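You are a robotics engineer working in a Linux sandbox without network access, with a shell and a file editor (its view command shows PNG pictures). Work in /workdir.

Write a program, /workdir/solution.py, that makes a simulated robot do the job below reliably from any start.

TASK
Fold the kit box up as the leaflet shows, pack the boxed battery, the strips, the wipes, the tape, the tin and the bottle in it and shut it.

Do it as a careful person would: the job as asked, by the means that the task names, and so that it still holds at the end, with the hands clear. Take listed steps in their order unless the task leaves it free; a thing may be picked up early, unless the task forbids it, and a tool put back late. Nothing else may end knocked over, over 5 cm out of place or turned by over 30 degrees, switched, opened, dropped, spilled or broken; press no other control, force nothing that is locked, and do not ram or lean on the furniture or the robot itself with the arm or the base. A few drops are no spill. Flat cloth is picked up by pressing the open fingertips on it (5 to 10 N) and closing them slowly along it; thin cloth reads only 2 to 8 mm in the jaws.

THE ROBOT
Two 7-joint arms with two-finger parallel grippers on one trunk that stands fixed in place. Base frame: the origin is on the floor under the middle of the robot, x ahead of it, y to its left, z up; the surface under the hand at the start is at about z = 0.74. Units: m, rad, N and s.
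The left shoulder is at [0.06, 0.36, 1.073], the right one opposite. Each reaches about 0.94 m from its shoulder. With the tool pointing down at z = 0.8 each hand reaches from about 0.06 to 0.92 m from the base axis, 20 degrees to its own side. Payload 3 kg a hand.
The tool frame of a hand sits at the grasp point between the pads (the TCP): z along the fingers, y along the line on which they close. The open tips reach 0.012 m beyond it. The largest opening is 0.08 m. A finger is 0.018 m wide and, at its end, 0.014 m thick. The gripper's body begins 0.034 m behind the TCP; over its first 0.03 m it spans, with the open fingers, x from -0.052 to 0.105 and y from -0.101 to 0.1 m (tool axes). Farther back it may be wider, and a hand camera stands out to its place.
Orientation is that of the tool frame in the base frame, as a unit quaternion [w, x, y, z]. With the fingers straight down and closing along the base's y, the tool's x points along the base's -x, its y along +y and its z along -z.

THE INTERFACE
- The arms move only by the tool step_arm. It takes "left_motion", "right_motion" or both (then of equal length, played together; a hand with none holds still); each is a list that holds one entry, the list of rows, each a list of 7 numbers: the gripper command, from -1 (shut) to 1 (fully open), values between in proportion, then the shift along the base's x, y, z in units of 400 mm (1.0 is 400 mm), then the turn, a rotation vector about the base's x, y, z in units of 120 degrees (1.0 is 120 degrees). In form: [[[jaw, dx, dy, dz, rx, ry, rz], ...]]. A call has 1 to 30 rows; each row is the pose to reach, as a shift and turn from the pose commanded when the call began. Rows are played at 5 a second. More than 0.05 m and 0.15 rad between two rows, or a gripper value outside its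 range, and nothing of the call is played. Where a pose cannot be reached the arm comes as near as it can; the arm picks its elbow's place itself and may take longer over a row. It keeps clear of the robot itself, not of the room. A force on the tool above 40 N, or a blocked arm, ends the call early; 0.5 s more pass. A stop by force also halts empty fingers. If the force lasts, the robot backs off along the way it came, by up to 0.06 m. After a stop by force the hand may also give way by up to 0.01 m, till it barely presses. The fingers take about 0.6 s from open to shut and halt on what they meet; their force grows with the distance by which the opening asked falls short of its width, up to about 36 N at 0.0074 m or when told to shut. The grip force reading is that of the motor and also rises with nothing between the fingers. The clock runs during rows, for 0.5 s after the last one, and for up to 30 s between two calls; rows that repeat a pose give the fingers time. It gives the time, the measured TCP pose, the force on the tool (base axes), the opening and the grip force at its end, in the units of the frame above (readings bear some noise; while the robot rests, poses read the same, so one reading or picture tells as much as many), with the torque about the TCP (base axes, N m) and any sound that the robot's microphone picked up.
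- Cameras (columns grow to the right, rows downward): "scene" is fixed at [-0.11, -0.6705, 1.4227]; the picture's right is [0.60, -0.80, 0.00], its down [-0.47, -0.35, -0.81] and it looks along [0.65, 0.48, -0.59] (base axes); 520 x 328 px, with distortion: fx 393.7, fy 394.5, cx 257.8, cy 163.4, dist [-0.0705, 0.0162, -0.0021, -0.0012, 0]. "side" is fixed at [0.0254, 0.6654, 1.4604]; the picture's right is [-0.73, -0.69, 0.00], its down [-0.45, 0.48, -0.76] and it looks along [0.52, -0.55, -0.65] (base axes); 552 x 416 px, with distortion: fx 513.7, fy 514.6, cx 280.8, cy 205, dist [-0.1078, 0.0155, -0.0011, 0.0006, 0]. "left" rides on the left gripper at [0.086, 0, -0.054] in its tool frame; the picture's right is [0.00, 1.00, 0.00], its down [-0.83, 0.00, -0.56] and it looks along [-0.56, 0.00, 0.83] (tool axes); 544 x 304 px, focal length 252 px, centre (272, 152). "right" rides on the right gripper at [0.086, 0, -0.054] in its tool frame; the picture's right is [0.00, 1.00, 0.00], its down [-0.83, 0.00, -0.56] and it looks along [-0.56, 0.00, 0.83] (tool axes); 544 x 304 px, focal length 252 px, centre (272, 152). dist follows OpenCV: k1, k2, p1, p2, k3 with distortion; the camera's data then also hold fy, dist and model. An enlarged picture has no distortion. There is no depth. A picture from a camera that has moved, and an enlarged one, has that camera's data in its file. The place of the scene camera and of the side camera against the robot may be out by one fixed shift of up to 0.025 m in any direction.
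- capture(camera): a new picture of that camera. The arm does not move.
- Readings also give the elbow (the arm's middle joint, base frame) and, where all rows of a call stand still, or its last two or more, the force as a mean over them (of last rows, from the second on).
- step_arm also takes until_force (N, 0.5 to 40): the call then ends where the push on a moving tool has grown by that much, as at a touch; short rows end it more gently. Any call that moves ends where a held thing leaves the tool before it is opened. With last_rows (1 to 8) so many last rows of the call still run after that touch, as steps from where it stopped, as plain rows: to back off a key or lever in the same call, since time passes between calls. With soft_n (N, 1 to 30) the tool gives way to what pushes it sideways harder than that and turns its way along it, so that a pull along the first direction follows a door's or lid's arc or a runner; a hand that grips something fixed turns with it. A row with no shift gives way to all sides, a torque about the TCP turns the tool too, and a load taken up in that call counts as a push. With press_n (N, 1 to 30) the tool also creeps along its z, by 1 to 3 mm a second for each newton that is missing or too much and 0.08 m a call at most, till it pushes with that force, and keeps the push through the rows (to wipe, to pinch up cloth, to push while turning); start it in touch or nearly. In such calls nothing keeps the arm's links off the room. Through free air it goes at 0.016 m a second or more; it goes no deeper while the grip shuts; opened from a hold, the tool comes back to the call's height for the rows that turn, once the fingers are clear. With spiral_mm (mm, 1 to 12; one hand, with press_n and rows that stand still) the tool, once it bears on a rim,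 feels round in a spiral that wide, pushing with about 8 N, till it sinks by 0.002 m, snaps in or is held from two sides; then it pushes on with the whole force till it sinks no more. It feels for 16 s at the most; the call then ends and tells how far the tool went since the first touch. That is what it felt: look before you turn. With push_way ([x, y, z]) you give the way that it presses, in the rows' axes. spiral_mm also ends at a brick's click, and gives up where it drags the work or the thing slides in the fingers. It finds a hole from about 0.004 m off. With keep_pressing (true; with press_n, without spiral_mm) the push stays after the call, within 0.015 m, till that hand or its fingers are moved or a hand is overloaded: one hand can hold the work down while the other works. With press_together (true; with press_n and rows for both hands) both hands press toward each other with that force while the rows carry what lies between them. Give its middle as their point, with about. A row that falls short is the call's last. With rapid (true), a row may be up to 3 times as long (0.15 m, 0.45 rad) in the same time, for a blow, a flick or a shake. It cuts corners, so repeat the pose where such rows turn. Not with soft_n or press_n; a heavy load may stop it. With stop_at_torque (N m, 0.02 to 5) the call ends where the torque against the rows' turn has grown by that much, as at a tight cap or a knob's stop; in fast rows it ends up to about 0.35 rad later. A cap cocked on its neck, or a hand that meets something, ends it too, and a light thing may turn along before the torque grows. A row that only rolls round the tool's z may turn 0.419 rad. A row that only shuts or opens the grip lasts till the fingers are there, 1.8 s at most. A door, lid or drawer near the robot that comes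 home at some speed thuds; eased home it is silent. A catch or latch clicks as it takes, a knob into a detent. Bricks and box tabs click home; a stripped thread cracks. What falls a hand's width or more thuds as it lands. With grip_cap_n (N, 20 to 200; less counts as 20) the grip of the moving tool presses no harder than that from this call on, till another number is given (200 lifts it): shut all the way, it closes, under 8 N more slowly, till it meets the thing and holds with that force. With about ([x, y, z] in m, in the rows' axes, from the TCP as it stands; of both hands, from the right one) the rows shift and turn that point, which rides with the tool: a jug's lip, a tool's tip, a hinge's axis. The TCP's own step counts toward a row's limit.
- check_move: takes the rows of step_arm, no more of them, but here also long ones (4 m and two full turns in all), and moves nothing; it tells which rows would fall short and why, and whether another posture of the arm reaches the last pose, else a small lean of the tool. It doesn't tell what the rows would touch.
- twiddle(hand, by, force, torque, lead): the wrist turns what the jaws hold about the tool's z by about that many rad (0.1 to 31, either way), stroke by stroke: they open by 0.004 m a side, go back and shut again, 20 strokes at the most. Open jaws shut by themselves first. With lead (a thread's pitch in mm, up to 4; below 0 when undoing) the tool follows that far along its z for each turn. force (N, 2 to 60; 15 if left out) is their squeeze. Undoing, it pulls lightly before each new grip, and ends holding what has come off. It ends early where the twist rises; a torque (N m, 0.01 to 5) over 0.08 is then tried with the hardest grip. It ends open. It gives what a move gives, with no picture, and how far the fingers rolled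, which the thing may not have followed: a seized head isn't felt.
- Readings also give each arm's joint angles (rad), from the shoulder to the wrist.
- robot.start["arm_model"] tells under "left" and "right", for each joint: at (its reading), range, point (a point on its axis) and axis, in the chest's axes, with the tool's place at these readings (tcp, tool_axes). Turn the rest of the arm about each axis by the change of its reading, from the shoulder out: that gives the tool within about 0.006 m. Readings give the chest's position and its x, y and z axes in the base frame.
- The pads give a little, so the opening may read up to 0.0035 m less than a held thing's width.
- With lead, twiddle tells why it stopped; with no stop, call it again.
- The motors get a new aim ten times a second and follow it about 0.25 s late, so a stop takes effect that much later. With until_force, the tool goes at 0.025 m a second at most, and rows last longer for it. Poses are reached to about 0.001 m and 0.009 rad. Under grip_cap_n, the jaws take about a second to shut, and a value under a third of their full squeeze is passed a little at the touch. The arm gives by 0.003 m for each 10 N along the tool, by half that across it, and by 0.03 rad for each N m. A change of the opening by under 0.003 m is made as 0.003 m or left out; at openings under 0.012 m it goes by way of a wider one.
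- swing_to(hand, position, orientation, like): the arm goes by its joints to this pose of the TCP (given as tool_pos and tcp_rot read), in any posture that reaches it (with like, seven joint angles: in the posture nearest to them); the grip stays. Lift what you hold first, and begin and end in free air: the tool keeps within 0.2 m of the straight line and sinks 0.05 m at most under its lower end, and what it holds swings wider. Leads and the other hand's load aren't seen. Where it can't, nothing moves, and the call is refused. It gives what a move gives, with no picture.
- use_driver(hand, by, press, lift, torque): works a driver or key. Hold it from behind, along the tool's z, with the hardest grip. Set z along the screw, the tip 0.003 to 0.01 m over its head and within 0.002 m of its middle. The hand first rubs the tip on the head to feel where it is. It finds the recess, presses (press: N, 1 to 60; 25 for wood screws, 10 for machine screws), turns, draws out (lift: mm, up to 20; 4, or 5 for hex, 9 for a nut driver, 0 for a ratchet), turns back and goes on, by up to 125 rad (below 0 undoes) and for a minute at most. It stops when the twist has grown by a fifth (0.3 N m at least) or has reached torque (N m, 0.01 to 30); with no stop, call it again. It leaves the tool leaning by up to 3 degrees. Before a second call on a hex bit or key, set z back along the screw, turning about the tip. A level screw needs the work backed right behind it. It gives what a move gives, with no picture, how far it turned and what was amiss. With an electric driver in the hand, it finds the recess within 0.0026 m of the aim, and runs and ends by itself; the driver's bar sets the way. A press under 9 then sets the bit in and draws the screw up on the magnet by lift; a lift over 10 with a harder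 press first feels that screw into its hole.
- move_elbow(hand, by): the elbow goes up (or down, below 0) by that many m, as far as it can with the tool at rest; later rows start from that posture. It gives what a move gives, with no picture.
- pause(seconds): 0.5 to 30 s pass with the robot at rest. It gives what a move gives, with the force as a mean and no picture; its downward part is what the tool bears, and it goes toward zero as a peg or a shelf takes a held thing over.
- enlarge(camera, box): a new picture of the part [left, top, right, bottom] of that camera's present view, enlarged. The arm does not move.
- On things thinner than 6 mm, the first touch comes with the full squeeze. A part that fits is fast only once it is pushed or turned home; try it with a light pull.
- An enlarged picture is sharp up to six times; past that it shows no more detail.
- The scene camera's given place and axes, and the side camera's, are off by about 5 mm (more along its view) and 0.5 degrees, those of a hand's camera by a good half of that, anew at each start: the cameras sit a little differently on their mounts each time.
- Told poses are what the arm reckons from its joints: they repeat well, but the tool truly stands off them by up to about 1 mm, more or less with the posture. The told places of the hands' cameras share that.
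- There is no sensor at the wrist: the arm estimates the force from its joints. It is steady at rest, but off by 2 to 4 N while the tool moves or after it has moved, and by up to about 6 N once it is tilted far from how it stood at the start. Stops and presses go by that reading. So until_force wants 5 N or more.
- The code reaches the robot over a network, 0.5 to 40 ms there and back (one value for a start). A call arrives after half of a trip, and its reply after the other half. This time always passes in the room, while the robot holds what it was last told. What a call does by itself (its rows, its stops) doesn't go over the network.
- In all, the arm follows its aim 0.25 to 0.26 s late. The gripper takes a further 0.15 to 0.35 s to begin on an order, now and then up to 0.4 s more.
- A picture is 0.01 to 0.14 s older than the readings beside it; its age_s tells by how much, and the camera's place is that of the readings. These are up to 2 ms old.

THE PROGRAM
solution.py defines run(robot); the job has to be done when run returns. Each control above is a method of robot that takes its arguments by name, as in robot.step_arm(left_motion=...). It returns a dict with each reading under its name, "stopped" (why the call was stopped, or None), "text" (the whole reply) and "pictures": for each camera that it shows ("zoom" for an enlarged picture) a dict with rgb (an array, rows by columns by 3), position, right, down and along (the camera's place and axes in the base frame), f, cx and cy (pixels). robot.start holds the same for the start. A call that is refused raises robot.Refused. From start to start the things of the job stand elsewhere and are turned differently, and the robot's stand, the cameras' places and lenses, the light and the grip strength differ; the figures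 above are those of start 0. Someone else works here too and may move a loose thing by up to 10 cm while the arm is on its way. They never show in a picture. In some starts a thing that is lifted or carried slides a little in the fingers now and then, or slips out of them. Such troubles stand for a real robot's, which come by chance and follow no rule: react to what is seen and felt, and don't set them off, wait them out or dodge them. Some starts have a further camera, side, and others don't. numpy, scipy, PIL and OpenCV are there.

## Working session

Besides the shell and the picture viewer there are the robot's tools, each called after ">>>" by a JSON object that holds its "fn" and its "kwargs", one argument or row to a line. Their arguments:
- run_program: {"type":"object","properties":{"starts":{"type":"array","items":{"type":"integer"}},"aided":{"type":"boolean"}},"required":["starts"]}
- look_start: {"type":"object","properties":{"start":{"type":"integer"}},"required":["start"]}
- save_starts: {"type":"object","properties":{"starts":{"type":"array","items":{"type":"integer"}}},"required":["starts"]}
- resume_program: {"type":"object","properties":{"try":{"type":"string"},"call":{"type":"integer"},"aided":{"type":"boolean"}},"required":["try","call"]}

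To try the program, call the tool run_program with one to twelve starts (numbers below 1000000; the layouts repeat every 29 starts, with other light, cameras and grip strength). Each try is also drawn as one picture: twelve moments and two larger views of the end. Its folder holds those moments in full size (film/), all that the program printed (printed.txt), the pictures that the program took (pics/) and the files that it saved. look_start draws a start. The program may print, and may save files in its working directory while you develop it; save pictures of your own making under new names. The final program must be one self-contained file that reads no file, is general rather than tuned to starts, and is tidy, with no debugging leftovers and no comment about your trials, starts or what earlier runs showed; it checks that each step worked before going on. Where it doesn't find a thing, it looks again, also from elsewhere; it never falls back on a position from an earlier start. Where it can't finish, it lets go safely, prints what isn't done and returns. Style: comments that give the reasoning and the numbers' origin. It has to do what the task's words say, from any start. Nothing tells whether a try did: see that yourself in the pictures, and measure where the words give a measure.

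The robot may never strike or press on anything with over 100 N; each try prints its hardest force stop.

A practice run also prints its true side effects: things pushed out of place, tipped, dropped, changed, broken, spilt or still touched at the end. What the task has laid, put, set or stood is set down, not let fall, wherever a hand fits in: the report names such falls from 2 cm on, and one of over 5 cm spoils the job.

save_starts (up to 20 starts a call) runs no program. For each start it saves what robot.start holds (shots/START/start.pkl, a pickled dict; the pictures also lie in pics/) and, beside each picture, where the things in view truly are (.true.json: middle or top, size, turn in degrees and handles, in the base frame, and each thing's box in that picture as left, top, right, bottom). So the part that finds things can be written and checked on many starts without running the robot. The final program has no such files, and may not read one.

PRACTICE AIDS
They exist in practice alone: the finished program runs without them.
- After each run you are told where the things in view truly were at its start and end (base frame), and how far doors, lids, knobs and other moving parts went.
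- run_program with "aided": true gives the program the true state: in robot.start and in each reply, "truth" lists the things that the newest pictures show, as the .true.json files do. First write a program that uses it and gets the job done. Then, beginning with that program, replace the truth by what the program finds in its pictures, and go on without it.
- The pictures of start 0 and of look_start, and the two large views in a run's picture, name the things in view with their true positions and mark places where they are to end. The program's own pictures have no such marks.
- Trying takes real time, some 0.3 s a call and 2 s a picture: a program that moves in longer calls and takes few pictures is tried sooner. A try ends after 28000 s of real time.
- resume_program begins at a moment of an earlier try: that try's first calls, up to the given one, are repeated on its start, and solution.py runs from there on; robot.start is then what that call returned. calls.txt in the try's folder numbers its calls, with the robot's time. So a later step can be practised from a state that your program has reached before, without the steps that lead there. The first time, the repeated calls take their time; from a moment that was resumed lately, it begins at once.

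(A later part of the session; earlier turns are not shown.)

```bash
cd /workdir; sed -n 420,790p dev/job.py
```

```text
        self.descend(hand, p, R)
        inward = 0
        if start < 60:
            # Friction has to carry the end until the push turns the wall by itself.
            arms.move(hand, pushing(start, -2), step=4)
            arms.press(hand, [arms.aim[hand]] * 5, 7, self.box.way([0, 1, 0]))
            inward = np.clip((arms.aim[hand][0] - pushing(start)[0]) @ self.box.axes[:, 1], -6, 8)
            show(self, f'engaged {inward:.1f}', hand)  # DEV
        slopes = [*np.arange(start, 90, 4), *np.arange(max(start, 94), 222, 4), 222]
        for k in (70, 90, 110, 130, 150):  # DEV
            if [1 for slope in slopes if k - (70 if k == 70 else 20) < slope <= k]:  # DEV
                arms.move(hand, *[pushing(slope, inward) for slope in slopes if k - (70 if k == 70 else 20) < slope <= k], step=8, twist=3)  # DEV
                show(self, f'roll {k}', hand)  # DEV
        #F arms.move(hand, *[pushing(slope, inward) for slope in slopes if slope <= 150], step=8, twist=3)
        # From here on the push goes down into the table, and the leaning hand needs the holder's room.
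        p, R = self.tip(self.B)
        arms.move(self.B, self.box.pose(p + UP * 30, R), self.box.pose(p + [0, 90, 90], R), free=True)
        for k in (168, 186, 204, 222):  # DEV
            arms.move(hand, *[pushing(slope, inward) for slope in slopes if k - 18 < slope <= k], step=8, twist=3)  # DEV
            show(self, f'roll {k}', hand)  # DEV
        #F arms.move(hand, *[pushing(slope) for slope in slopes if slope > 150], step=8, twist=3)
        # The hand rights itself, one finger inside the inner wall and one outside the front wall.
        arms.move(hand, *[straddling(*state) for state in ((-64, -114, 37, 28), (-61, -106, 33, 12), (-60, -94, 29), (-60, -92, 22),
                                                           (-58, -92, 12), (-66, -92, 12))], step=2.5, twist=2.5)
        show(self, 'rolled', hand)  # DEV

    def latch_front(self):
        """With both walls pinched, the palm presses the wall top down and rocks; eased, the two tabs click into their slots."""
        arms, at, hand, R, down = self.arms, self.box.pose, self.F, attitude(0), [0, 0, -1]
        for rock, pinch in ((2, 5), (2.5, 5), (3, 1.5), (3, 1.5)):
            # The tabs drag on the floor for the last 20 degrees. Each time the inner finger rises, its friction eases them.
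            for _ in range(4):
                arms.move(hand, *[at([0, -85.7, 12], attitude(0, 4 * a, 90)) for a in (1, 1, -1, -1) * 2 + (0, 0)],
                          opening=pinch, step=4, grip_cap_n=200, may_stop=True)
                show(self, 'squeezing', hand)  # DEV
                if arms.opening(hand) < 10.3:
                    break
            arms.move(hand, at([0, -85.7, -1], R), step=1.5, may_stop=True)
            show(self, 'down', hand)  # DEV
            arms.press(hand, [at([0, -85.7, -1], attitude(0, rock * a, 90)) for a in (1, 1, -1, -1) * 3 + (0, 0)], 30, down, may_stop=True)
            show(self, 'rocked', hand)  # DEV
            arms.press(hand, [arms.aim[hand]] * 8, 30, down, opening=12, may_stop=True)
            show(self, 'eased', hand)  # DEV
            arms.move(hand, at([0, -85.7, 12], R), step=4, may_stop=True)
            if arms.clicks >= 2:
                break
        arms.move(hand, opening=70)
        self.lift(hand)

    def chain(self):
        return [self.folds.get(name, 0) for name in ('front', 'top', 'inner')]

    def fold_front(self):
        """Only tabs that are in their slots keep the front wall upright."""
        # At the first lift the edge lies at the very fingertip and often slips off; it then rests 5 mm up, and the second holds.
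        for _ in range(2):
            if self.chain()[0] < 45 and on_chain(*self.chain(), 48.3)[2] < 10.5:
                self.raise_front()
                self.inspect(*GUESSES['front'][-2:], dict(front=0, top=0, inner=0))
        if self.chain()[0] < 45 and on_chain(*self.chain(), 48.3)[2] < 8:
            raise Upset('the front wall did not come up')
        if self.chain()[0] < 84:
            self.arms.clicks = 0
            self.roll_front()
        else:
            self.hover({self.F: ((0, -81), attitude(0), 45)})
            self.descend(self.F, [0, -81, 12], attitude(0))
        self.latch_front()
        # The wall top bears on the ears, which draws the sides upright.
        self.folds.update({name: 89 for name in self.folds if 'side' in name and self.arms.clicks})
        self.inspect(*GUESSES['front'])
        if self.arms.clicks < 2 or self.folds['front'] < 84:
            raise Upset('the tabs are not in their slots')
        self.folds.update(GUESSES['front'][0])

    def fold_flap(self):
        """The flap is left short of square, so that it bears on the inner wall: its friction keeps the lid shut."""
        if self.folds.get('flap', 0) < 70:
            self.hold_for(self.F, 0, 195, attitude(-90, 25, -90), 27, self.B, (0, 350), attitude(90))
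            self.fold_panel('flap', self.B, self.F, (0, 307), np.zeros(3), 41, 90, 132)
            self.expect('flap', 70)

    def fold_wing(self, name):
        """The wings are left beyond square, so that they pass inside the side walls."""
        if self.folds.get(name, 0) >= 89:
            return
        if 'near' in name:
            self.hold_for(self.F, -82, 224, attitude(-90, 22, -90), 27, self.B, (156, 248), attitude(90))
            self.fold_panel(name, self.B, self.F, (102, 248), np.array([0, 26, 0]), 41.5, 90, 165)
        else:
            # With the hands' bodies along v, they stay clear of the leaflet.
            self.hold_for(self.F, 69, 224, attitude(-90, 22, -90), 27, self.B, (-153, 276), attitude(0))
            self.fold_panel(name, self.B, self.F, (-102, 248), np.array([0, 26, 0]), 41.5, 0, 165, 20)
        self.expect(name, 89)

    def on_lid(self, back, lid, r, R, edge):
        """The finger's point `edge` on the lid's outside, r from its crease; the lid's end rests on its side while it is low."""
        def along(a):
            return np.array([0, cos(a), sin(a)])
        slope, low = back + lid, back + lid < 90
        p = [0, 89, 1.5] + 50 * along(back) + (168 if low else r) * along(slope) + 1.5 * along(slope - 90)
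        return self.box.pose(p, R, TIP + edge - UP * np.interp(slope, (10, 25), (9, 16)) * low)

    def tuck_back_ears(self):
        """An ear that rests short of square overhangs the back wall's crease and jams it. One finger gets it farther than a pinch."""
        for su in (1, -1):
            def behind(a, off=0, w=30):
                p = [su * 106.5, 85.7, w] + turn(UP, su * a) @ [su * (1.5 + off), 42, 0]
                return self.box.pose(p, attitude(90, np.interp(a, (90, 140), (0, 14)), 90), TIP + [-9, 13 * su, 0])

            p, R = self.box.unpose(behind(88, 8))
            self.hover({self.B: (p, R, 0)})
            self.descend(self.B, p, R)
            angles = np.linspace(88, 158, 10)
            self.arms.move(self.B, *[behind(a) for a in angles])
            show(self, 'tucked ear', self.B, self.F)  # DEV
            self.arms.pause(6)
            self.arms.move(self.B, *[behind(a) for a in angles[-2::-2]], behind(88, 4), behind(88, 4, 70))
            show(self, 'left ear', self.B, self.F)  # DEV
        self.folds.update({'near back ear': 95, 'far back ear': 95})

    def fold_back(self):
        """Raises the back wall against the ears. The lid's weight takes it down to about 30 degrees again."""
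        arms, F, B, flap = self.arms, self.F, self.B, self.folds['flap']

        def grip(a):
            return ([0, 89, 1.5] + turn([1, 0, 0], a) @ [0, 218 + 20 * cos(flap), 20 * sin(flap)],
                    turn([1, 0, 0], flap - 90 + min(a, 52)) @ attitude(0))

        def lifting(slope):
            lid = np.interp(slope, (10, 35, 88, 102), (0, 8, 8, 12))
            return self.on_lid(slope - lid, lid, 152, attitude(90, np.interp(slope, (10, 25, 90), (33, 43, 0)), 90), [-9, 0, 0])

        # The empty tray would tip, so F holds it by the front wall.
        start = self.folds.get('back', 0) + self.folds.get('lid', 0)
        self.hover({F: ((0, -85.7), attitude(0), 40), B: ((50, 160), attitude(0), 0)})
        self.check()
        self.descend(F, [0, -85.7, 30], attitude(0))
        arms.move(F, opening=0, grip_cap_n=20)
        if self.folds['far back ear'] < 95 and start < 20:
            self.tuck_back_ears()
        if start < 14:
            self.hover({B: (*grip(start), 40)})
            self.descend(B, *grip(start))
            arms.move(B, opening=0, grip_cap_n=20)
            show(self, 'pinched', B, F)  # DEV
            if arms.opening(B) < 1.2:
                raise Upset('the flap is not between the fingers')
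            arms.move(B, *[self.box.pose(*grip(a)) for a in np.linspace(start, 63, 21)[1:]])
            arms.pause(6)
            arms.move(B, *[self.box.pose(*grip(a)) for a in range(60, 23, -3)])
            arms.move(B, opening=50)
            p, R = self.tip(B)
            arms.move(B, self.box.pose(p - R[:, 2] * 45, R))
            show(self, 'clear', B)  # DEV
        # The finger has to begin under the lid's end: higher up it would push on the flap and buckle the lid.
        start = max(10, start - 8)
        p, R = self.box.unpose(lifting(start))
        self.hover({B: (p + [0, 30, 0], R, 0)}, 160)
        self.descend(B, p + [0, 30, 0], R)
        show(self, 'under', B)  # DEV
        arms.move(B, *[lifting(slope) for slope in np.linspace(start, 88, 9)], lifting(102), step=10)
        show(self, 'up', B)  # DEV
        arms.pause(2)
        arms.move(B, *[lifting(slope) for slope in (88, 75, 60, 48)], step=20)
        p, R = self.tip(B)
        arms.move(B, self.box.pose(p + [0, 40, 0], R))
        arms.move(F, opening=50)
        self.folds.update(back=30, lid=3)
        self.inspect(*GUESSES['back'])
        # A back wall that jams halfway rests near 14 degrees, and the lid's crease has given instead.
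        if self.folds['back'] + self.folds['lid'] * (self.attempt > 1) < 20:
            raise Upset('the back wall did not come up')

    # ------------------------------------------------------------ making room

    def make_room(self):
        """Slides the box to where the hands reach it and clear the leaflet; items that lie in the way go aside first."""
        to_fold = [name for name in STEPS if name not in self.done]
        for _ in range(6):
            goal, blocked, cost = plan_place(self.box, self.folds, to_fold, self.leaflet, self.edge, self.span, self.loose(), self.misses)
            if to_fold[0] == 'back':
                raised = box_points(self.box, {**self.folds, 'back': 33})
                blocked += [name for name, spot in self.loose().items() if self.choose_grasp(name, spot, raised).cost > TOO_DEAR]
            log('plan', goal.origin[:2].round(), round(goal.yaw), blocked, round(cost, 1))  # DEV
            if blocked:
                self.put_aside(blocked[0], goal)
            elif goal is not self.box:
                self.slide(goal)
            else:
                return
            self.inspect()

    def slide(self, goal):
        """Pressing on the blank doesn't drag it, so it is led by the near side wall."""
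        arms, hand, R = self.arms, self.B, turn([0, 1, 0], 6) @ attitude(90)
        # The grip is level with the middle of the weight. Once the lid is raised, it also has to clear that and the items.
        p = np.array([109, -15, 32] if 'back' in self.folds else [109, 50, 22])
        self.park(self.F)
        self.hover({hand: (p, R, 50)})
        self.check()
        self.descend(hand, p, R)
        arms.move(hand, opening=0, grip_cap_n=30)
        show(self, 'pinched', hand)  # DEV
        if not 1.2 < arms.opening(hand) < 12:
            raise Upset('the side wall is not between the fingers')
        now = np.r_[self.box.origin[:2], goal.yaw + wrap(self.box.yaw - goal.yaw)]
        places = [Frame(*slide_way(now, np.r_[goal.origin[:2], goal.yaw], k), goal.mirror) for k in np.linspace(0, 1, 7)]
        try:
            arms.move(hand, *[place.pose(p + UP, R) for place in places], step=6, twist=2, carrying=True)
        finally:
            self.settle(min(places, key=lambda place: np.linalg.norm(place.pose(p, R)[0] - arms.pose(hand)[0])))
        show(self, 'slid', hand)  # DEV
        arms.move(hand, opening=40)

    # ------------------------------------------------------------ carrying (base frame)

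    def obstacles(self, but, card=None):
        """Points on everything but that item; `card` stands for the box's, if it is thought of as lying otherwise."""
        others = [item_points(name, spot) for name, spot in self.items.items() if name != but]
        return np.vstack([box_points(self.box, self.folds) if card is None else card, self.clutter, *others])

    def strain(self, hand, tips, R, opening, points):
        """What a pose costs for being near the end of the arm's reach, or near the points or the leaflet."""
        pose, blocks = (tips - R @ TIP, R), hand_blocks(opening)
        reach, least = stretch(hand, pose)
        cost = 60 * (abs(wrist_roll(hand, pose)) > 160 or not least - 35 < reach < REACH + 5) + max(0, reach - REACH + 20, least - reach) / 4
        # The fingers may graze, as they feel their way down; the body has to keep 6 mm off.
        gap = min(gap_to(points, pose, blocks[:-4]) + 3, gap_to(points, pose, blocks[-4:]) - 3,
                  self.leaflet.gap(hand_corners(tips, R)).min() - 5)
        return cost + 100 * (gap < 3) + max(0, 14 - gap) / 4

    def choose_grasp(self, name, spot, card=None):
        """The plainest grip that the arm reaches and that keeps the hand off the box, the leaflet and the other things."""
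        length, width, height, _ = ITEMS[name]
        hand, axes, points = nearest_hand(spot.middle), item_axes(spot), self.obstacles(name, card)
        points = points[np.linalg.norm((points - spot.middle)[:, :2], axis=1) < 260]
        # Camera's heading, width, and how far the faces are out of line. Up to the 29 degrees that friction bears,
        # an item turns into line as the fingers shut.
        ways = [(2, height, (0,))] * bool(axes[2, 2] < 0.6) + [(0, length, (0,))] * (name in ('wipes', 'strips'))
        sides = [(bearing(axes[:, k]) + a + skew, size, np.hypot(skew, np.arcsin(axes[2, k] * 0.999) / DEG))
                 for k, size, skews in [(1, width, (0, 16, -16))] * (name not in ROUND) + ways for a in (90, 270) for skew in skews]
        if name in ROUND:
            sides += [(a, width, abs(np.arcsin(heading(a + 90) @ axes[:, 2] * 0.999)) / DEG) for a in range(0, 360, 15)]
        grasps, best = [], None
        leans = [(lean, 0) for lean in (0, 15, -15, 28, -28)] + [(12, 90), (12, -90)] * (spot.tilt is not None)
        for (camera, across, skew), (lean, aside), spare, shallow in itertools.product(sides, leans, (22, 10, 5), (0, 5)):
            cost = abs(wrap(camera - 180)) / 120 + 3 * (lean != 0) + abs(lean) / 15 + 4 * (across != width) + skew / 3 + 60 * (skew > 38)
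            cost += {22: 0, 10: 1, 5: 4}[spare] + shallow / 2 + 4 * (aside != 0)
            opening = min(across + spare + skew / 2, 80)
            # Leaning, the fingers' lowest corner has to stay off the ground.
            corner = max((opening / 2 + 14) * sin(lean) - 5, 0) if aside else 9 * abs(sin(lean))
            grasps.append(Grasp(cost, hand, attitude(camera, lean, camera + aside), GRIP_HEIGHT - height / 2 + corner + shallow,
                                across, opening, lean == 0 and across == width))
        for grasp in sorted(grasps, key=lambda g: g.cost):
            if best and grasp.cost >= best.cost:
                break
            cost = grasp.cost + self.strain(hand, spot.middle + UP * grasp.rise, grasp.R, grasp.opening, points)
            best = grasp._replace(cost=cost) if not best or cost < best.cost else best
        return best

    def travel(self, hand, p, R, opening=None):
        """Brings the fingertips to p, everywhere as low as is clear: what slips then doesn't fall far."""
        arms, name, (q, Q) = self.arms, self.held.get(hand), self.arms.aim[hand]
        q, points, opening = q + Q @ TIP, self.obstacles(name), arms.jaw[hand] if opening is None else opening
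        blocks, lowest = hand_blocks(arms.opening(hand) if name else 80), 70
        if name:
            # A flat item hangs 10 mm below the fingertips at most, a tilted one 30.
            x, y, low = (ITEMS[name][0] / 2 + 3, arms.opening(hand) / 2 + 3, 10) if self.items[name].tilt is None else (55, 36, 30)
            blocks, lowest = np.vstack([blocks, (-x, x, -y, y, TIP[2] + low)]), 35 + low
        corners, line = np.array([q, p]), self.box.local(np.linspace(q, p, 30))
        if name and self.folds.get('back', 0) > 10 and (abs(line[:, :2] - (0, 200)) < (130, 80)).all(1).any():
            # Down the middle of the raised lid, a thing that slips slides between the ears into the tray.
            corners = np.array([q, *[self.box.point([0, np.clip(v, 100, 300), 0]) for v in line[[0, -1], 1]], p])
        gone = np.r_[0, np.cumsum(np.linalg.norm(np.diff(corners[:, :2], axis=0), axis=1) + 1e-6)]
        turns = [Q] + [row[1] for row in arms.route(hand, [(p - R @ TIP, R)], step=25 * np.linalg.norm(p - q) / gone[-1] + 1)]
        tips = np.column_stack([np.interp(np.linspace(0, gone[-1], len(turns)), gone, along) for along in corners.T])
        for tip, T in zip(tips, turns):
            for tip[2] in TABLE + np.arange(lowest, 330, 8):
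                if gap_to(points, (tip - T @ TIP, T), blocks) > 8 and self.leaflet.gap(hand_corners(tip, T)).min() > 8:
                    break
        # Each row also clears what its neighbours have to, and the way rises and falls by 30 mm a row at most.
        tips[[0, -1], 2] = np.maximum(tips[[0, -1], 2], (q[2] - 30, p[2]))
        apart = abs(np.subtract.outer(*[np.arange(len(tips))] * 2))
        tips[:, 2] = (tips[:, 2] - 30 * np.maximum(apart - 1, 0)).max(1)
        # The arm follows late and would cut the corner, so it stays for a row before it goes down.
        down = [(tip, R) for tip in np.linspace(tips[-1], p, 2 + int((tips[-1, 2] - p[2]) / 15))]
        arms.go({hand: [(tip - T @ TIP, T, opening) for tip, T in [*zip(tips, turns), *down]]}, carrying=bool(name))

    def park(self, hand):
        """Out of the other hand's way, with the tray in view."""
        p, R = self.tip(hand)
        goal = np.array([max(380, self.box.origin[0] - 100), SHOULDERS[hand][1] + 40 * np.sign(SHOULDERS[hand][1]), TABLE + 290])
        if np.linalg.norm(self.arms.aim[hand][0] - goal) > 30:
            self.arms.go({hand: [self.box.pose([p[0], p[1], max(p[2], self.top() + 40)], R), (goal, attitude(180, 12, 0))]})
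            self.arms.unwind(hand)

    def seek(self, name):
        """Looks for an item that isn't where it was: from above the box, then all over the table."""
        for stations in (None, SURVEY[:2], SURVEY[2:] + SURVEY[:1], SECOND_LOOK + SURVEY[:1]):
            if stations is None:
                self.stand_back()
            views = self.look_round(stations) if stations else [self.view(hand) for hand in HANDS]
            if not self.find_items(views, [name], np.inf if stations else 200):
                return True
        return False

    def approach(self, name):
        """Goes to just above the item and answers with the grasp, once a look from there has confirmed it."""
        for _ in range(5):
            spot = self.items[name]
            grasp = self.choose_grasp(name, spot)
            log('grasp', name, spot.middle.round(), round(spot.yaw), f'cost {grasp.cost:.1f}', grasp.hand, round(bearing(grasp.R[:, 0])), round(grasp.opening), round(grasp.rise, 1), grasp.plain)  # DEV
            if grasp.cost > TOO_DEAR:
                raise Upset(f'there is no room to take the {name}')
            self.park(other(grasp.hand))
            self.travel(grasp.hand, spot.middle + UP * 61, grasp.R, grasp.opening)
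            if spot.tilt is not None:
                return grasp
            view = self.view(grasp.hand)
            spots = [s for s in find_item(view, name, spot.middle[2] - ITEMS[name][2] / 2, spot.middle, 130) if s.score > 0.6]
            item_seen(self, name, spots, view)  # DEV
            if not spots and name in self.dropped:
                # It may lie upside down; its shape has just been seen there.
                return grasp
            if not spots:
                if self.seek(name):
                    continue
                break
            self.items[name] = seen_at = min(spots, key=lambda s: np.linalg.norm(s.middle - spot.middle))
            spin = wrap(seen_at.yaw - spot.yaw, 180) * (name not in ROUND)
            if np.linalg.norm(seen_at.middle - spot.middle) < 10 and abs(spin) < 10:
                return grasp._replace(R=turn(UP, spin) @ grasp.R)
        raise Upset(f'the {name} is not seen from close by')

    def pick(self, name):
        arms, grasp = self.arms, self.approach(name)
        hand, R, spot = grasp.hand, grasp.R, self.items[name]
        # A fallen item's pose is less sure, and it may be caught askew.
        tcp, unsure = spot.middle + UP * grasp.rise - R @ TIP, 5 * (spot.tilt is not None)
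        arms.move(hand, (tcp + UP * 45, R), (tcp + UP * (22 + 3 * unsure), R), step=15)
        if not self.lower(hand, tcp, R, 2 + unsure):
            raise Upset(f'a finger met something beside the {name}')
        arms.move(hand, opening=0, grip_cap_n=20)
        show(self, 'gripped', hand)  # DEV
        if not -6 < arms.opening(hand) - grasp.width < 3 + unsure:
            raise Upset(f'the {name} is not between the fingers')
        self.held[hand] = name
        arms.move(hand, (tcp + UP * 20, R), step=10, carrying=True)
        return grasp

    def lower(self, hand, tcp, R, slack=2.0):
        """Feels down to this pose; answers whether it came within `slack` of it before it met something."""
        for _ in range(3):
            before = self.arms.pose(hand)[0][2]
            if self.arms.move(hand, (tcp, R), step=5, until_force=8, may_stop=True, carrying=hand in self.held):
                return True
            if 'left the tool' in self.arms.last['stopped']:
                raise Upset('it slipped from the fingers')
            if before - self.arms.pose(hand)[0][2] < 1 and self.arms.force(hand)[2] > 8:
                break
        return self.arms.pose(hand)[0][2] - tcp[2] < slack

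    def set_down(self, name, grasp, middle, R, spare):
        """Sets the held item down with its middle at this place, and opens the fingers by `spare`."""
        arms, hand, height, tilted = self.arms, grasp.hand, ITEMS[name][2], self.items[name].tilt is not None
        tcp = middle + UP * grasp.rise - R @ TIP
        # The way ends with the item's foot 6 mm above its neighbours' tops, unless it hangs askew or may come to lie on them.
        self.travel(hand, tcp + R @ TIP + UP * (62 if tilted or self.attempt > 2 else 26), R)
        if not arms.holds(hand):
            raise Upset(f'the {name} slipped from the fingers')
```

```bash
cd /workdir; sed -n 790,1150p dev/job.py
```

```text
            raise Upset(f'the {name} slipped from the fingers')
        # An item that has slid in the fingers lands up to 13 mm early. If its place is taken again and again, it goes on
        # top of what lies there: the box has room for two layers.
        if not self.lower(hand, tcp, R, 35 if tilted else 24 if self.attempt > 2 else 14):
            raise Upset(f'the {name} met something on its way down')
        show(self, 'set', hand)  # DEV
        short = UP * max(arms.pose(hand)[0][2] - tcp[2], 0)
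        middle, tcp = middle + short * (short[2] > 14), tcp + short
        arms.move(hand, opening=min(grasp.width + spare, 80))
        del self.held[hand]
        self.items[name] = Spot(middle, bearing(R[:, 0]) + 90 * (grasp.width != ITEMS[name][1]), 1)
        arms.move(hand, (tcp + UP * 25, R), step=8)
        arms.go({hand: [(tcp + UP * 75, R)]})

    def put_aside(self, name, goal):
        """To the nearest free place where it is out of the box's way and easy to take again."""
        spot, (length, _, height, _) = self.items[name], ITEMS[name]
        grasp = self.choose_grasp(name, spot)
        places = block(np.arange(self.edge[0] + 60, 820, 15), np.arange(self.span[1] + 15, self.span[0] - 15, -15), (TABLE + height / 2,))
        places = places[(np.linalg.norm(places[:, :2] - SHOULDERS[grasp.hand], axis=1) < REACH) & (self.leaflet.gap(places) > 40)]
        floor = Floor({**self.folds, 'back': 0, 'lid': 0}, [n for n in STEPS if n not in self.done])
        others = np.vstack([self.clutter, *[item_points(n, s) for n, s in self.items.items() if n != name]])
        now, then = np.r_[self.box.origin[:2], goal.yaw + wrap(self.box.yaw - goal.yaw)], np.r_[goal.origin[:2], goal.yaw]
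        room = [floor.gap(Frame(*slide_way(now, then, k), goal.mirror).local(places)) - 15 for k in np.linspace(0, 1, 5)]
        room.append(np.linalg.norm(places[:, None, :2] - others[None, :, :2], axis=2).min(1) - 25)
        costs = np.linalg.norm(places - spot.middle, axis=1) / 100 + 2 * np.maximum(length / 2 - np.min(room, 0), 0)
        # In the shadow of a wall the item would be hard to make out.
        beside = Floor(self.folds).gap(self.box.local(places))
        costs += np.maximum(length / 2 + 60 - beside, 0) / 25 * ('front' in self.done)
        if not grasp.plain:
            # The hand won't stand as it does when it takes the item again, so its body needs room all round.
            costs += np.maximum(115 - np.minimum(beside, self.leaflet.gap(places)), 0) / 5
        best, raised = (TOO_DEAR, None, None), box_points(self.box, {**self.folds, 'back': max(33, self.folds.get('back', 0))})
        for k in np.argsort(costs)[:250]:
            for yaw in ((0,) if name in ROUND else (0, 90)) * bool(costs[k] < best[0] - 0.5):
                cost = costs[k] + self.choose_grasp(name, Spot(places[k], yaw, 1), raised).cost
                best = (cost, k, yaw) if cost < best[0] else best
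        _, k, yaw = best
        if k is None:
            self.misses.append(goal.origin)
            raise Upset(f'there is no room to put the {name} aside')
        log('aside', name, places[k], yaw, best[0])  # DEV
        grasp = self.pick(name)
        camera = bearing(self.choose_grasp(name, Spot(places[k], yaw, 1)).R[:, 0])
        camera += (90 if camera % 360 < 180 else -90) * (grasp.width != ITEMS[name][1])
        R, across = grasp.R, grasp.R[:, 1]
        if spot.tilt is not None and grasp.width != height:
            # The hand leans to level the item, by no more than keeps its camera above the other items.
            mine, its = [np.arctan2(np.cross(UP, way) @ across, way[2]) / DEG for way in (-R[:, 2], item_axes(spot)[:, 2])]
            R = turn(across, np.clip(mine - its, -20, 20) - mine) @ R
        self.set_down(name, grasp, places[k], turn(UP, camera - bearing(R[:, 0])) @ R, 14)

    # ------------------------------------------------------------ after a fall

    def look_for_fallen(self, views, name):
        others = {other: spot for other, spot in self.items.items() if other != name and other not in self.dropped}
        return find_fallen(views, name, self.items[name].middle, solids(self.box, self.folds), others, self.could_lie)

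    def locate(self, name):
        """Looks from four sides at the place where an item was lost, and again if it shows up elsewhere."""
        for _ in range(4):
            near = self.items[name].middle
            hand = nearest_hand(near)
            # The camera looks 34 degrees back under the hand. The headings are spread over the wrist's range.
            cameras = -wrist_roll(hand, (near, attitude(0))) + np.array([-125, -42, 42, 125])
            for height in (max(self.top() + 40, 170), 280):
                places = near[:2] - SHOULDERS[hand] + [heading(a)[:2] * (0.67 * height - 40) for a in cameras]
                places = SHOULDERS[hand] + places / np.maximum(np.linalg.norm(places, axis=1, keepdims=True) / (REACH - 20), 1)
                stations = [(np.r_[p, TABLE + height], attitude(a)) for p, a in zip(places, cameras)]
                if all(self.leaflet.gap(hand_corners(*station)).min() > 30 for station in stations):
                    break
            self.park(other(hand))
            (q, Q), views = self.arms.aim[hand], []
            self.arms.go({hand: [(np.r_[q[:2], max(q[2], TABLE + height + 12)], Q)]})
            for p, R in stations[::1 if self.arms.rolled(hand) < 0 else -1]:
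                self.arms.go({hand: [(p - R @ TIP, R, 0)]})
                views.append(self.view(hand))
            self.find_items(views, [packed for packed in self.done if packed in ITEMS], 40)
            spot = self.look_for_fallen(views, name)
            fallen_seen(self, name, spot)  # DEV
            self.park(hand)
            # A poor match is believed only if the item isn't seen anywhere else.
            if (not spot or spot.score < 0.55) and self.seek(name):
                continue
            if not spot or spot.score < (0.3 if np.linalg.norm((spot.middle - near)[:2]) < 15 else 0.45):
                break
            self.items[name] = spot
            if np.linalg.norm((spot.middle - near)[:2]) < 70:
                return spot
        raise Upset(f'the {name} is not seen from close by')

    def uncover(self, name):
        """Slides the box away from an item under its lid or against a wall, if that helps. The flat blank took that room."""
        spot = self.items[name]
        u, v, _ = self.box.local(spot.middle)
        way = np.array([-np.sign(u), 0, 0] if abs(u) > 125 and v > -89 else [0, -np.sign(v), 0])
        for far in np.arange(30, 211 if way[1] < 0 else 71, 20):
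            place = Frame(*self.box.point(way * far)[:2], self.box.yaw, self.box.mirror)
            if self.choose_grasp(name, spot._replace(tilt=None), box_points(place, self.folds)).cost < 12:
                log('  uncover', way * far)  # DEV
                self.slide(place)
                self.inspect(*GUESSES['back'] * ('back' in self.folds))
                return True
        return False

    def drag(self, name):
        """A fingertip on its top draws an item to where it can be taken; one that stands on edge tips over."""
        spot, (length, width, height, _) = self.items[name], ITEMS[name]
        hand, axes, points = nearest_hand(spot.middle), item_axes(spot), self.obstacles(name)
        half = np.min(np.array([length, width, height]) / 2 / np.maximum(abs(axes[2]), 0.01))
        top, on_edge = spot.middle + UP * half, axes[2, 2] < 0.6
        shifts = [heading(bearing(axes[:, 2])) * far for far in (35, -35)] if on_edge else [
            heading(a) * far for a in range(0, 360, 30) for far in (5, 10, 20, 35)]

        def cost(shift):
            moved = spot._replace(middle=spot.middle + shift - UP * (half - height / 2), tilt=None if on_edge else spot.tilt)
            own = np.array([[-length / 2, length / 2, -width / 2, width / 2, height / 2 - 4]]) * (0.85 if name in ROUND else 1)
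            jammed = max(0, -gap_to(points, (moved.middle, attitude(spot.yaw)), own))
            return np.linalg.norm(shift) / 10 + (200 + jammed if jammed > 3 else self.choose_grasp(name, moved).cost)

        shift = min(shifts, key=cost)
        strain, R = min(((max(self.strain(hand, p, attitude(a), 0, points) for p in (top, top + shift)), attitude(a))
                         for a in range(0, 360, 30)), key=lambda s: s[0])
        log('  drag', (shift @ self.box.axes).round(), round(cost(shift)), 'strain', round(strain), on_edge)  # DEV
        if strain > TOO_DEAR:
            raise Upset(f'there is no room to get at the {name}')
        self.travel(hand, top + UP * 50, R, 0)
        self.arms.move(hand, (top + UP * 15 - R @ TIP, R), step=10)
        self.lower(hand, top - UP * 6 - R @ TIP, R)
        show(self, 'on top', hand)  # DEV
        self.arms.move(hand, (self.arms.aim[hand][0] + shift - UP * 2, R), step=4, may_stop=True)
        show(self, 'dragged', hand)  # DEV
        self.lift(hand)

    def recover(self, name):
        """Works on a fallen item until it lies flat on the table, to be taken and set down like any other."""
        for _ in range(6):
            spot = self.locate(name)
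            flat = Spot(np.r_[spot.middle[:2], TABLE + ITEMS[name][2] / 2], spot.yaw, spot.score)
            free, level = self.choose_grasp(name, spot).cost < TOO_DEAR, spot.tilt[2, 2]
            outside = (abs(self.box.local(spot.middle)[:2] - (0, 30)) > (106, 120)).any() and spot.middle[2] < TABLE + 36
            room = Floor(self.folds).gap(self.box.local(spot.middle))
            if outside and not free and self.uncover(name):
                continue
            if not free or level < 0.6 and room > 30:
                self.drag(name)
            elif level < cos(20) or spot.middle[2] > flat.middle[2] + 7 or room < 10 or self.choose_grasp(name, flat).cost > 30:
                self.put_aside(name, self.box)
            else:
                self.items[name] = flat
                return
        raise Upset(f'the {name} cannot be taken where it has fallen')

    # ------------------------------------------------------------ packing

    def in_place(self, name):
        """Within the room that the other items leave it; after three tries, anywhere clear of the wings and the flap will do."""
        spot, (u, v, along) = self.items[name], SLOTS[name]
        if self.attempt > 2:
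            return (abs(self.box.local(item_points(name, spot)) - (0, 4, 0)) < (95, 82, 48)).all()
        askew = abs(wrap(spot.yaw - self.box.yaw - along, 180)) * (name not in ROUND)
        return np.linalg.norm(self.box.local(spot.middle)[:2] - (u, v)) < 8 and askew < 8

    def pack(self, name):
        if name not in self.items:
            if not self.seek(name):
                raise Upset(f'no picture shows the {name}')
            self.clutter = away_from(self.clutter, name, self.items[name])
        grasp = self.choose_grasp(name, self.items[name])
        if self.in_place(name) or grasp.cost > TOO_DEAR and self.in_tray(name):
            return
        if not grasp.plain:
            self.put_aside(name, self.box)
        grasp = self.pick(name)
        if not grasp.plain:
            raise Upset(f'the {name} has moved to an awkward place')
        if not self.in_tray(name):
            self.check(other(grasp.hand))
        u, v, along = SLOTS[name]
        middle = self.box.point([u, v, CARD + ITEMS[name][2] / 2])
        poses = [self.box.pose([u, v, CARD + GRIP_HEIGHT], attitude(camera)) for camera in {along, -along}]
        # Of the two ways round, the hand takes the one that its wrist has room for and that keeps its camera off the lid.
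        lid = box_points(self.box, self.folds)
        self.set_down(name, grasp, middle, min(poses, key=lambda pose: abs(wrist_roll(grasp.hand, pose))
                                               + 140 * (gap_to(lid, pose, hand_blocks(0)[-4:]) < 3))[1], 5)
        self.dropped.discard(name)
        view = self.view(grasp.hand)
        spots = [s for s in find_item(view, name, self.items[name].middle[2] - ITEMS[name][2] / 2, middle, 20) if s.score > 0.55]
        item_seen(self, name, spots, view)  # DEV
        self.items[name] = spots[0] if spots else self.items[name]
        if not self.in_place(name):
            raise Upset(f'the {name} is not in its place')

    def count_items(self):
        """A last look into the tray. What isn't seen there is sought on the table, and has to be packed again."""
        views = self.inspect()
        for name in ITEMS:
            spots = [s for view in views for s in find_item(view, name, TABLE + CARD, self.items[name].middle, 20) if s.score > 0.4]
            log('count', name, [round(s.score, 2) for s in spots])  # DEV
            if not spots:
                self.seek(name)
            if not self.in_tray(name):
                self.done.remove(name)

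    # ------------------------------------------------------------ shutting

    def shut(self):
        """B brings the lid over and holds it; F tucks the flap in behind the inner wall and presses the lid home."""
        arms, F, B = self.arms, self.F, self.B
        R, toe, heel, flap = attitude(-90, 45, -90), TIP - [9, 0, 0], TIP + [9, 0, 0], min(self.folds['flap'], 80)

        def behind(back, w, camera=90, lean=40):
            """A corner of the shut fingers against the back wall, at the height w: turning about it doesn't drag the box."""
            off = 45 * cos(back) + (52 - w) * max(sin(-lean), 0)
            return self.box.pose([0, 90.5 + off, w], attitude(camera, lean, 90), TIP + [-9, 13, 0])

        def tucking(lid, flap, off=0):
            def along(a):
                return np.array([0, cos(a), sin(a)])
            p = [0, 89, 51.5] + 168 * along(90 + lid) + 26 * along(90 + lid + flap) + (1.5 + off) * along(lid + flap)
            return self.box.pose(p, attitude(-90, 25, -90), toe)

        # The wings pass over the ears only while the back wall is upright, so that is pushed up first, by itself.
        back, lid = self.folds['back'], self.folds['lid'] + 4
        way = [self.on_lid(slope - lid, lid, 152, attitude(90, 40, 90), [-9, 0, 0]) for slope in np.arange(max(back + lid - 14, 12), 90, 7)]
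        back = max(back - 8, 82 - lid)
        way += [behind(a, max(33, 50 * sin(a) - 8)) for a in np.linspace(back, 90, 8)]
        p, Q = self.box.unpose(way[0])
        self.hover({F: ((0, -110), R, 0), B: (p + [0, 30, 0], Q, 0)}, max(220, self.top() + 30))
        self.check()
        at = self.box.pose
        # F is a stop before the front wall, or B's push would slide the box.
        self.descend(F, [0, -100, 45], R, toe)
        arms.move(F, at([0, -91, 45], R, toe), step=3)
        self.descend(B, p + [0, 30, 0], Q)
        arms.move(B, *way[:-8], way[-8], step=11)  # DEV
        show(self, 'slid down', B, F)  # DEV
        arms.move(B, *way[-7:], step=11)  # DEV
        #F arms.move(B, *way, step=11)
        show(self, 'upright', B, F)  # DEV
        # B's fingers stay there, as the stop for F's push, while its palm turns over the lid and brings it down.
        arms.move(B, *[behind(90, 42, 90 - 15 * k, 40 - 2 * k) for k in range(7)], twist=4)
        show(self, 'turned', B, F)  # DEV
        arms.move(B, *[behind(90, w, 0, lean) for w, lean in ((42, 20), (39, 10), (36, -4))], twist=3, step=3)
        show(self, 'palm', B, F)  # DEV
        arms.move(F, at([0, -115, 48], R, toe), tucking(72, flap, 30), step=15)
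        arms.move(F, tucking(72, flap, 5), step=8)
        arms.move(F, *[tucking(*state) for state in ((72, flap), (72, max(flap, 85)), (72, 95), (73, 106), (75, 106), (77.5, 104))], step=2)
        show(self, 'tucked', F, B)  # DEV
        arms.move(B, behind(90, 36, 0, -12.5), twist=2)
        show(self, 'follow', B, F)  # DEV
        p, Q = self.tip(F)
        arms.move(F, at(p + [0, -20, 4], Q), step=5)
        Q = attitude(-90, 33, -90)
        arms.move(F, at(p + [0, -20, 45], Q), at([0, -62, 98], Q, heel), step=15)
        show(self, 'off flap', F, B)  # DEV
        arms.move(F, *[at([0, -66, h], Q, heel) for h in (80, 52)], step=2.5)
        show(self, 'pressed', F, B)  # DEV
        arms.pause(5)
        p, R = self.tip(B)
        arms.move(B, at(p + [0, 8, 45], R), at(p + [0, 80, 100], R), step=20)
        arms.move(F, at([0, -66, 62], Q, heel), step=3)
        self.folds.update(GUESSES['lid'][0])
        self.stand_back()
        arms.pause(5)
        if not self.is_shut():
            raise Upset('the lid has not stayed shut')

    def is_shut(self):
        slope, likeness = lid_slope(self.inspect(*GUESSES['lid']), self.box)
        log('lid slope', slope, round(likeness, 2))  # DEV
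        return likeness > 0.8 and slope > 178

    # ------------------------------------------------------------ the whole

    def let_go(self):
        """Sets down what a hand still holds and takes both hands clear."""
        arms = self.arms
        for hand in HANDS:
            arms.aim[hand] = arms.pose(hand)
            name = self.held.get(hand)
            if name and arms.holds(hand):
                p, R = self.items[name].middle + UP * (GRIP_HEIGHT - ITEMS[name][2] / 2), arms.pose(hand)[1]
                self.travel(hand, p + UP * 65, R)
                self.lower(hand, p + UP * 9 * abs(R[2, 0]) - R @ TIP, R)
            elif name:
                self.items[name] = Spot(np.r_[arms.pose(hand)[0][:2], TABLE + 10], 0, 0)
                self.dropped.add(name)
            if arms.jaw[hand] < arms.opening(hand) - 0.7:
                arms.move(hand, opening=min(arms.opening(hand) + (10 if name else 30), 80), may_stop=True)
            self.held.pop(hand, None)
        # The arm that reaches farther lies over the other one, so it rises first.
        for hand in sorted(HANDS, key=lambda h: -arms.pose(h)[0][0]):
            # A wrist at the end of its range rolls back on the way, or it could follow no move at all.
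            (p, R), back = arms.pose(hand), np.clip(arms.rolled(hand), -138, 138) - arms.rolled(hand)
            with contextlib.suppress(Upset):
                arms.move(hand, *[(p + UP * 30 * k, turn(UP, back * k) @ R) for k in (1 / 3, 1)], step=8, free=True, may_stop=True)

    def step(self, name):
        """Does one step. After an upset, it first looks at what has come of the last attempt."""
        if name == 'survey':
            return self.survey()
        if self.attempt and name == 'lid' and self.is_shut():
            return
        if self.attempt and name in PANELS and name not in GUESSES:
            self.measure(name)
        elif self.attempt and name != 'lid':
            # A thing that has fallen on the lid may have knocked it down.
            self.inspect(*GUESSES.get('back' if name in ITEMS else name, ()))
        for fallen in sorted(self.dropped) * bool(self.attempt):
            if self.attempt < 5 or not self.in_tray(fallen):
                self.recover(fallen)
        if name in ITEMS and self.folds['back'] + self.folds['lid'] < 20:
            self.done.remove('back')
            raise Upset('the back wall has been knocked down')
        if name not in ITEMS or name == 'battery' or self.attempt:
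            self.make_room()
        if name in ITEMS:
            self.pack(name)
        elif name.endswith(('side', 'ear', 'wing')):
            {'side': self.fold_side, 'ear': self.fold_ear, 'wing': self.fold_wing}[name.split()[-1]](name)
        else:
            {'front': self.fold_front, 'flap': self.fold_flap, 'back': self.fold_back, 'count': self.count_items, 'lid': self.shut}[name]()

    def work(self):
        """Goes through the steps in their order, with six attempts at each."""
        attempts = collections.Counter()
        while len(self.done) < len(STEPS):
            name = next(name for name in STEPS if name not in self.done)
            self.attempt = attempts[name]
            attempts[name] += 1
            try:
                log(f'==== {name} #{self.robot.n} t={self.arms.last["clock"]:.0f}')  # DEV
                if self.attempt:
                    self.let_go()
                self.step(name)
                self.done.append(name)
                self.misses, self.arms.cramped = [], 0
            except (Upset, self.robot.Refused, ValueError) as why:
                log('!!!! UPSET', repr(why)[:110], [f.name for f in traceback.extract_tb(why.__traceback__)[2:]])  # DEV
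                #F print(f'{name}, attempt {self.attempt + 1}: {why}')
                if 'out of reach' in str(why) and name in PANELS:
                    self.misses.append(self.box.origin)
                if self.attempt >= 5:
                    return self.give_up(why)

    def give_up(self, why):
        with contextlib.suppress(Upset, self.robot.Refused):
            self.let_go()
        with contextlib.suppress(Upset, self.robot.Refused):
            self.arms.go({hand: [(np.r_[p[:2], max(p[2], TABLE + 260)], R)] for hand, (p, R) in self.arms.aim.items()})
        print(f'Stopped because {why}. Not done:', ', '.join(name for name in STEPS if name not in self.done))


STEPS = ('survey', 'near side', 'far side', 'near front ear', 'far front ear', 'near back ear', 'far back ear', 'front', 'flap',
         'near wing', 'far wing', 'back', *ITEMS, 'count', 'lid')
GUESSES = {'front': [dict(front=a, top=b, inner=c) for a, b, c in ((89.5, 88, 92), (78, 35, 60), (52, 52, 45), (50, 25, 5), (22, 22, 18), (20, 5, 0), (6, 4, 0))],
           'back': [dict(back=a, lid=b) for a, b in ((30, 3), (45, 3), (14, 22), (15, 0), (0, 0))],
           'lid': (dict(back=88, lid=92, flap=88), dict(back=75, lid=57, flap=70), dict(back=60, lid=30), dict(back=30, lid=3))}
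```

```bash
cd /workdir; cat dev/plan.py; echo ------; cat dev/head.py dev/final.py dev/mk.sh dev/dl.sh dev/xw.py dev/xd.py
```

```text
def find_clutter(views, box, leaflet, edge, items):
    """Whatever else stands on the table, as columns of points: places where no picture shows the plain top."""
    xs, ys = np.arange(edge[0] + 30, 1000, 12.0), np.arange(-850, 750, 12.0)
    odd = seen = 0
    for view in views:
        free = view.plan(view.free, xs, ys, TABLE) > 0.99
        other = (np.ptp(view.rgb, axis=2) > 0.25 * view.light) | (abs(view.light - 1) > 0.35)
        odd, seen = odd + free * (view.plan(filled(other), xs, ys, TABLE) > 0.5), seen + free
    cells = block(xs, ys, (TABLE,))[((odd == seen) & (seen > 1)).ravel()]
    cells = cells[(leaflet.gap(cells) > 40) & (Floor({}).gap(box.local(cells)) > 25)]
    for name, spot in items.items():
        cells = away_from(cells, name, spot)
    return np.vstack([cells + UP * w for w in (20, 70, 130)])


def away_from(points, name, spot):
    """The points that are neither the item nor its shadow."""
    return points[np.linalg.norm((points - spot.middle)[:, :2], axis=1) > ITEMS[name][0] * 0.6 + 25]


# ---------------------------------------------------------------- making room

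# Where the finger comes down beside each panel's free edge (u range, v range).
FINGER_ROOM = {'near side': ((156, 182), (-85, 85)), 'far side': ((-182, -156), (-85, 50)),
               'near wing': ((143, 176), (238, 286)), 'far wing': ((-169, -143), (192, 292)),
               'front': ((-16, 16), (-240, -194)), 'flap': ((-20, 20), (348, 378))}
# Where each step takes a hand (0: F, 1: B) farthest out and nearest to the leaflet: fingertips and camera's heading.
FAR_WORK = (('far side', 0, (-173, 35, 0), 0), ('far front ear', 0, (-108, -124, 20), -90), ('far back ear', 1, (-108, 124, 20), 90),
            ('near wing', 0, (-82, 140, 0), -90), ('far wing', 1, (-160, 276, 0), 0),
            ('lid', 0, (-60, 40, 10), -90), ('lid', 1, (-60, 40, 10), -90), ('lid', 1, (-40, -26, 10), 0))
# Where they come nearest to the shoulders.
NEAR_WORK = (('near front ear', 0, (108, -124, 0)), ('near wing', 1, (166, 274, 0)), ('lid', 1, (0, 300, 0)))
# With the fingers straight down at the table, the wrist gets about 805 mm from the shoulder's axis.
REACH = 785


class Floor:
    """The part of the table that the box covers with these folds, and that the fingers need at the panels to be folded."""

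    def __init__(self, folds=None, to_fold=()):
        free, origin = np.ones((400, 500), np.uint8), Frame(0, 0, 0)
        card = [] if folds is None else [origin.local(s) for s in solids(origin, folds)]
        for corners in card + [block(*FINGER_ROOM[n], (0,)) for n in to_fold if n in FINGER_ROOM]:
            cv2.fillConvexPoly(free, cv2.convexHull(np.int32(np.round(corners[:, 1::-1] / 2 + 200))), 0)
        self.map = np.minimum(cv2.distanceTransform(free, cv2.DIST_L2, 5), 500) * 2

    def gap(self, local):
        cell = np.clip(np.int32(np.round(local[..., :2] / 2 + 200)), 0, (399, 499))
        return self.map[cell[..., 0], cell[..., 1]]


def box_points(place, folds):
    """Points along all the panels' rims, and all over the back wall and the lid."""
    frames = unfold(place, folds)
    faces = [(name, block(range(-95, 96, 10), range(*vs, 10), (0,))) for name, vs in (('back', (95, 139)), ('lid', (145, 307)))]
    return np.vstack([points @ frames[name][0].T + frames[name][1] for name, points in [(n, RIMS[n][0]) for n in frames] + faces])


def slide_way(start, goal, share):
    """Places (x, y, yaw) on the way from one to the other."""
    return start + (goal - start) * share


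def plan_place(box, folds, to_fold, leaflet, edge, span, items, misses):
    """The best place to work on the box, away from those where the arms fell short, and the items that lie in the way."""
    square, may_move = 0 if box.mirror else 180, 'near side' not in to_fold
    now = np.r_[box.origin[:2], square + wrap(box.yaw - square)]
    places = np.vstack([now, block(np.arange(380, 650, 8), np.arange(-168, 170, 12), square + np.arange(-12, 13, 3)) if may_move else now])
    side = np.array([-1.0 if box.mirror else 1.0, 1])

    def spin(points, yaws):
        c, s = cos(yaws)[:, None], sin(yaws)[:, None]
        return np.stack([c * points[..., 0] - s * points[..., 1], s * points[..., 0] + c * points[..., 1]], -1)

    def placed(local, where=places):
        local = np.array(local, float)
        flat = spin(local[:, :2] * side, where[:, 2]) + where[:, None, :2]
        return np.concatenate([flat, np.broadcast_to(TABLE + local[:, 2:], flat.shape[:2] + (1,))], -1)

    def on_table(local):
        points = placed(local)
        return (points[..., 0] - edge[0] - edge[1] * points[..., 1]).min(1)

    def short(value, needed, wanted):
        # The place that the box has is judged 6 mm more leniently, or it would be moved again and again.
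        return 100 * (value + 6 * (np.arange(len(value)) == 0) < needed) + np.maximum(wanted - value, 0) / 12

    work = [(HANDS[int(k != box.mirror)], p, camera) for name, k, p, camera in FAR_WORK if name in to_fold]
    cost = short(leaflet.gap(placed(np.vstack([hand_corners(p, attitude(camera)) for _, p, camera in work]))).min(1), 10, 25)
    cost += short(on_table([(106, -89, 0), (106, 89, 0), (70, 300, 0)]), 10, 30)
    ends = placed([(0, -195, 0), (0, 340, 0)])[..., 1]
    cost += short(np.minimum(ends - span[0], span[1] - ends).min(1), -60, -20)
    for hand in HANDS:
        wrists = placed([p for mine, p, _ in work if mine == hand])[..., :2]
        cost += 1.5 * short(REACH - np.linalg.norm(wrists - SHOULDERS[hand], axis=2).max(1), 0, 60)
    for name, k, p in NEAR_WORK:
        reach = np.linalg.norm(placed([p])[:, 0, :2] - SHOULDERS[HANDS[int(k != box.mirror)]], axis=1)
        cost += 1.5 * short(reach, 266, 310) * (name in to_fold)
    # Turned too far one way, the arms would meet at the far side; the other way and close to the trunk, at the near wing.
    askew = (places[:, 2] - square) * side[0]
    cost += 100 * (abs(askew - 5) > 11.5) + 30 * (askew > (places[:, 0] - 395) / 8) * ('near wing' in to_fold)
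    cost += (askew / 8) ** 2 + ((places[:, 1] * side[0] - 50) / 80) ** 2
    # Close to its shoulder, B's wrist swings out into F's way to the far side.
    cost += 30 * (np.linalg.norm(places[:, :2] - SHOULDERS[HANDS[not box.mirror]], axis=1) < 510) * ('far side' in to_fold)
    cost += sum(60 * np.exp(-((places[:, :2] - miss[:2]) ** 2).sum(1) / 40 ** 2) for miss in misses)
    cost[0] -= 4 if 'far side' in to_fold else 10
    best = np.argsort(cost)[:1500]
    places, cost = places[best], cost[best]

    # Card that starts nearer than 8 mm to something must only not come any nearer.
    body, room, shares = Floor(folds), Floor(None, to_fold if may_move else to_fold[:1]), np.linspace(0, 1, 9)
    outline = box.local(box_points(box, folds))[::6]
    gaps = np.array([leaflet.gap(placed(outline, slide_way(now, places, k))).min(1) for k in shares])
    cost += 20 * np.maximum(np.minimum(gaps[0] - 1, 8) - gaps, 0).max(0)
    blocked = {}
    for name, spot in items.items():
        def gap(floor, where):
            return floor.gap(spin(item_points(name, spot)[:, :2] - where[:, None, :2], -where[:, 2]) * side).min(1)
        gaps = np.array([gap(body, slide_way(now, places, k)) for k in shares])
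        blocked[name] = (gaps.min(0) < np.clip(gaps[0] - 1, 1, 8)) & (best != 0) | (gap(room, places) < 4)
        cost += 5 * blocked[name]
    k = cost.argmin()
    return Frame(*places[k], box.mirror) if best[k] else box, [name for name in items if blocked[name][k]], cost[k]
------
"""Folds the kit box as the leaflet shows, packs the six items in it and shuts the lid.

Lengths are in mm, angles in degrees, forces in N. All that is looked for is found with the two hand cameras.
"""
"""builds the clean solution.py"""
import re
s=open('/workdir/dev/head.py').read()
for f in ('core','vision','things','plan','job'):
    for l in open(f'/workdir/dev/{f}.py'):
        if l.rstrip().endswith('# DEV'): continue
        s+=re.sub(r'^(\s*)#F ',r'\1',l)
s=s.rstrip('\n')+'\n\n\ndef run(robot):\n    Job(robot).work()\n'
assert not re.search(r'\b(log|show|seen|keep|item_seen|fallen_seen|peek|zoom)\(',s) and 'DEV' not in s
open('/workdir/solution.py','w').write(s)
exec(compile(s,'solution.py','exec'),{})
print(len(s.splitlines()),'lines; longest',max(map(len,s.splitlines())))
#!/bin/bash
cd /workdir; cat dev/core.py dev/dbg.py dev/vision.py dev/things.py dev/plan.py dev/job.py dev/x.py > solution.py; python3 -c "exec(open('solution.py').read())"; python3 -m pyflakes solution.py 2>/dev/null | grep -i undefined; date +%T
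#!/bin/bash
# short digest of a forced-drop batch: dl.sh RUN
for d in /workdir/runs/$1_start*; do echo "--- ${d##*start}"; grep -E "DROP|LIES|UPSET|drag |uncover|FAILED|Traceback" $d/log.txt | grep -v "forced drop" | sed -E -e 's/!!!! UPSET Upset//' -e 's/the force on the tool passed its limit//' -e 's/\(the readings[^[]*//' -e 's/\.0//g' -e 's/ strain.*//' -e "s/'//g" | cut -c1-100 | awk '/DROP/{printf "%s ->",$0;next} /LIES/{$1="";$2=""} {print}'; done
def body(j):
    j.work()
def run(robot): harness(robot,body)
def lies(j,name):
    for cam in ('scene','side','left','right'):
        try: j.robot.capture(camera=cam)
        except Exception: continue
        x=[x for x in things(j.robot.reply) if x['name']==('boxed battery' if name=='battery' else name)]
        if x: return log('  LIES',name,j.box.local(np.array(x[0]['centre'])*1000).round().tolist(),'tilt',x[0]['tilt'],'yaw',round(wrap(x[0]['yaw']-j.box.yaw)))
    log('  LIES',name,'unseen')
def body(j):
    rng=np.random.default_rng(int(j.robot.start['left_tool_pos'][0]*1e4+abs(j.robot.start['right_tool_pos'][1])*1e4)+int(np.array(j.robot.start['pictures']['left']['rgb']).sum()))
    todo=set(rng.choice(list(ITEMS),3,replace=False)); play=j.arms.play
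    def play2(routes,may_stop=False,carrying=False,**o):
        hand=next(iter(routes)); name=j.held.get(hand)
        if carrying and name in todo and name==next(n for n in STEPS if n not in j.done) and len(routes[hand])>8:
            todo.discard(name); rows=routes[hand]; k=int(rng.integers(len(rows)//3,len(rows)-2))
            play({hand:rows[:k]+[(p,R,min(80,j.arms.opening(hand)+12)) for p,R,_ in rows[k:k+3]]},True)
            j.arms.pause(1)
            log('  DROP',name,f'{k}/{len(rows)}',j.box.unpose(rows[k][:2])[0].round().tolist()); lies(j,name)
            raise Upset('forced drop')
        return play(routes,may_stop,carrying,**o)
    j.arms.play=play2; PROBE[0]=False
    j.work()
    if len(j.done)<len(STEPS):
        name=next(n for n in STEPS if n not in j.done); log('FAILED',name)
        if name in ITEMS: lies(j,name)
    else: log('FINISHED')
def run(robot): harness(robot,body)
```

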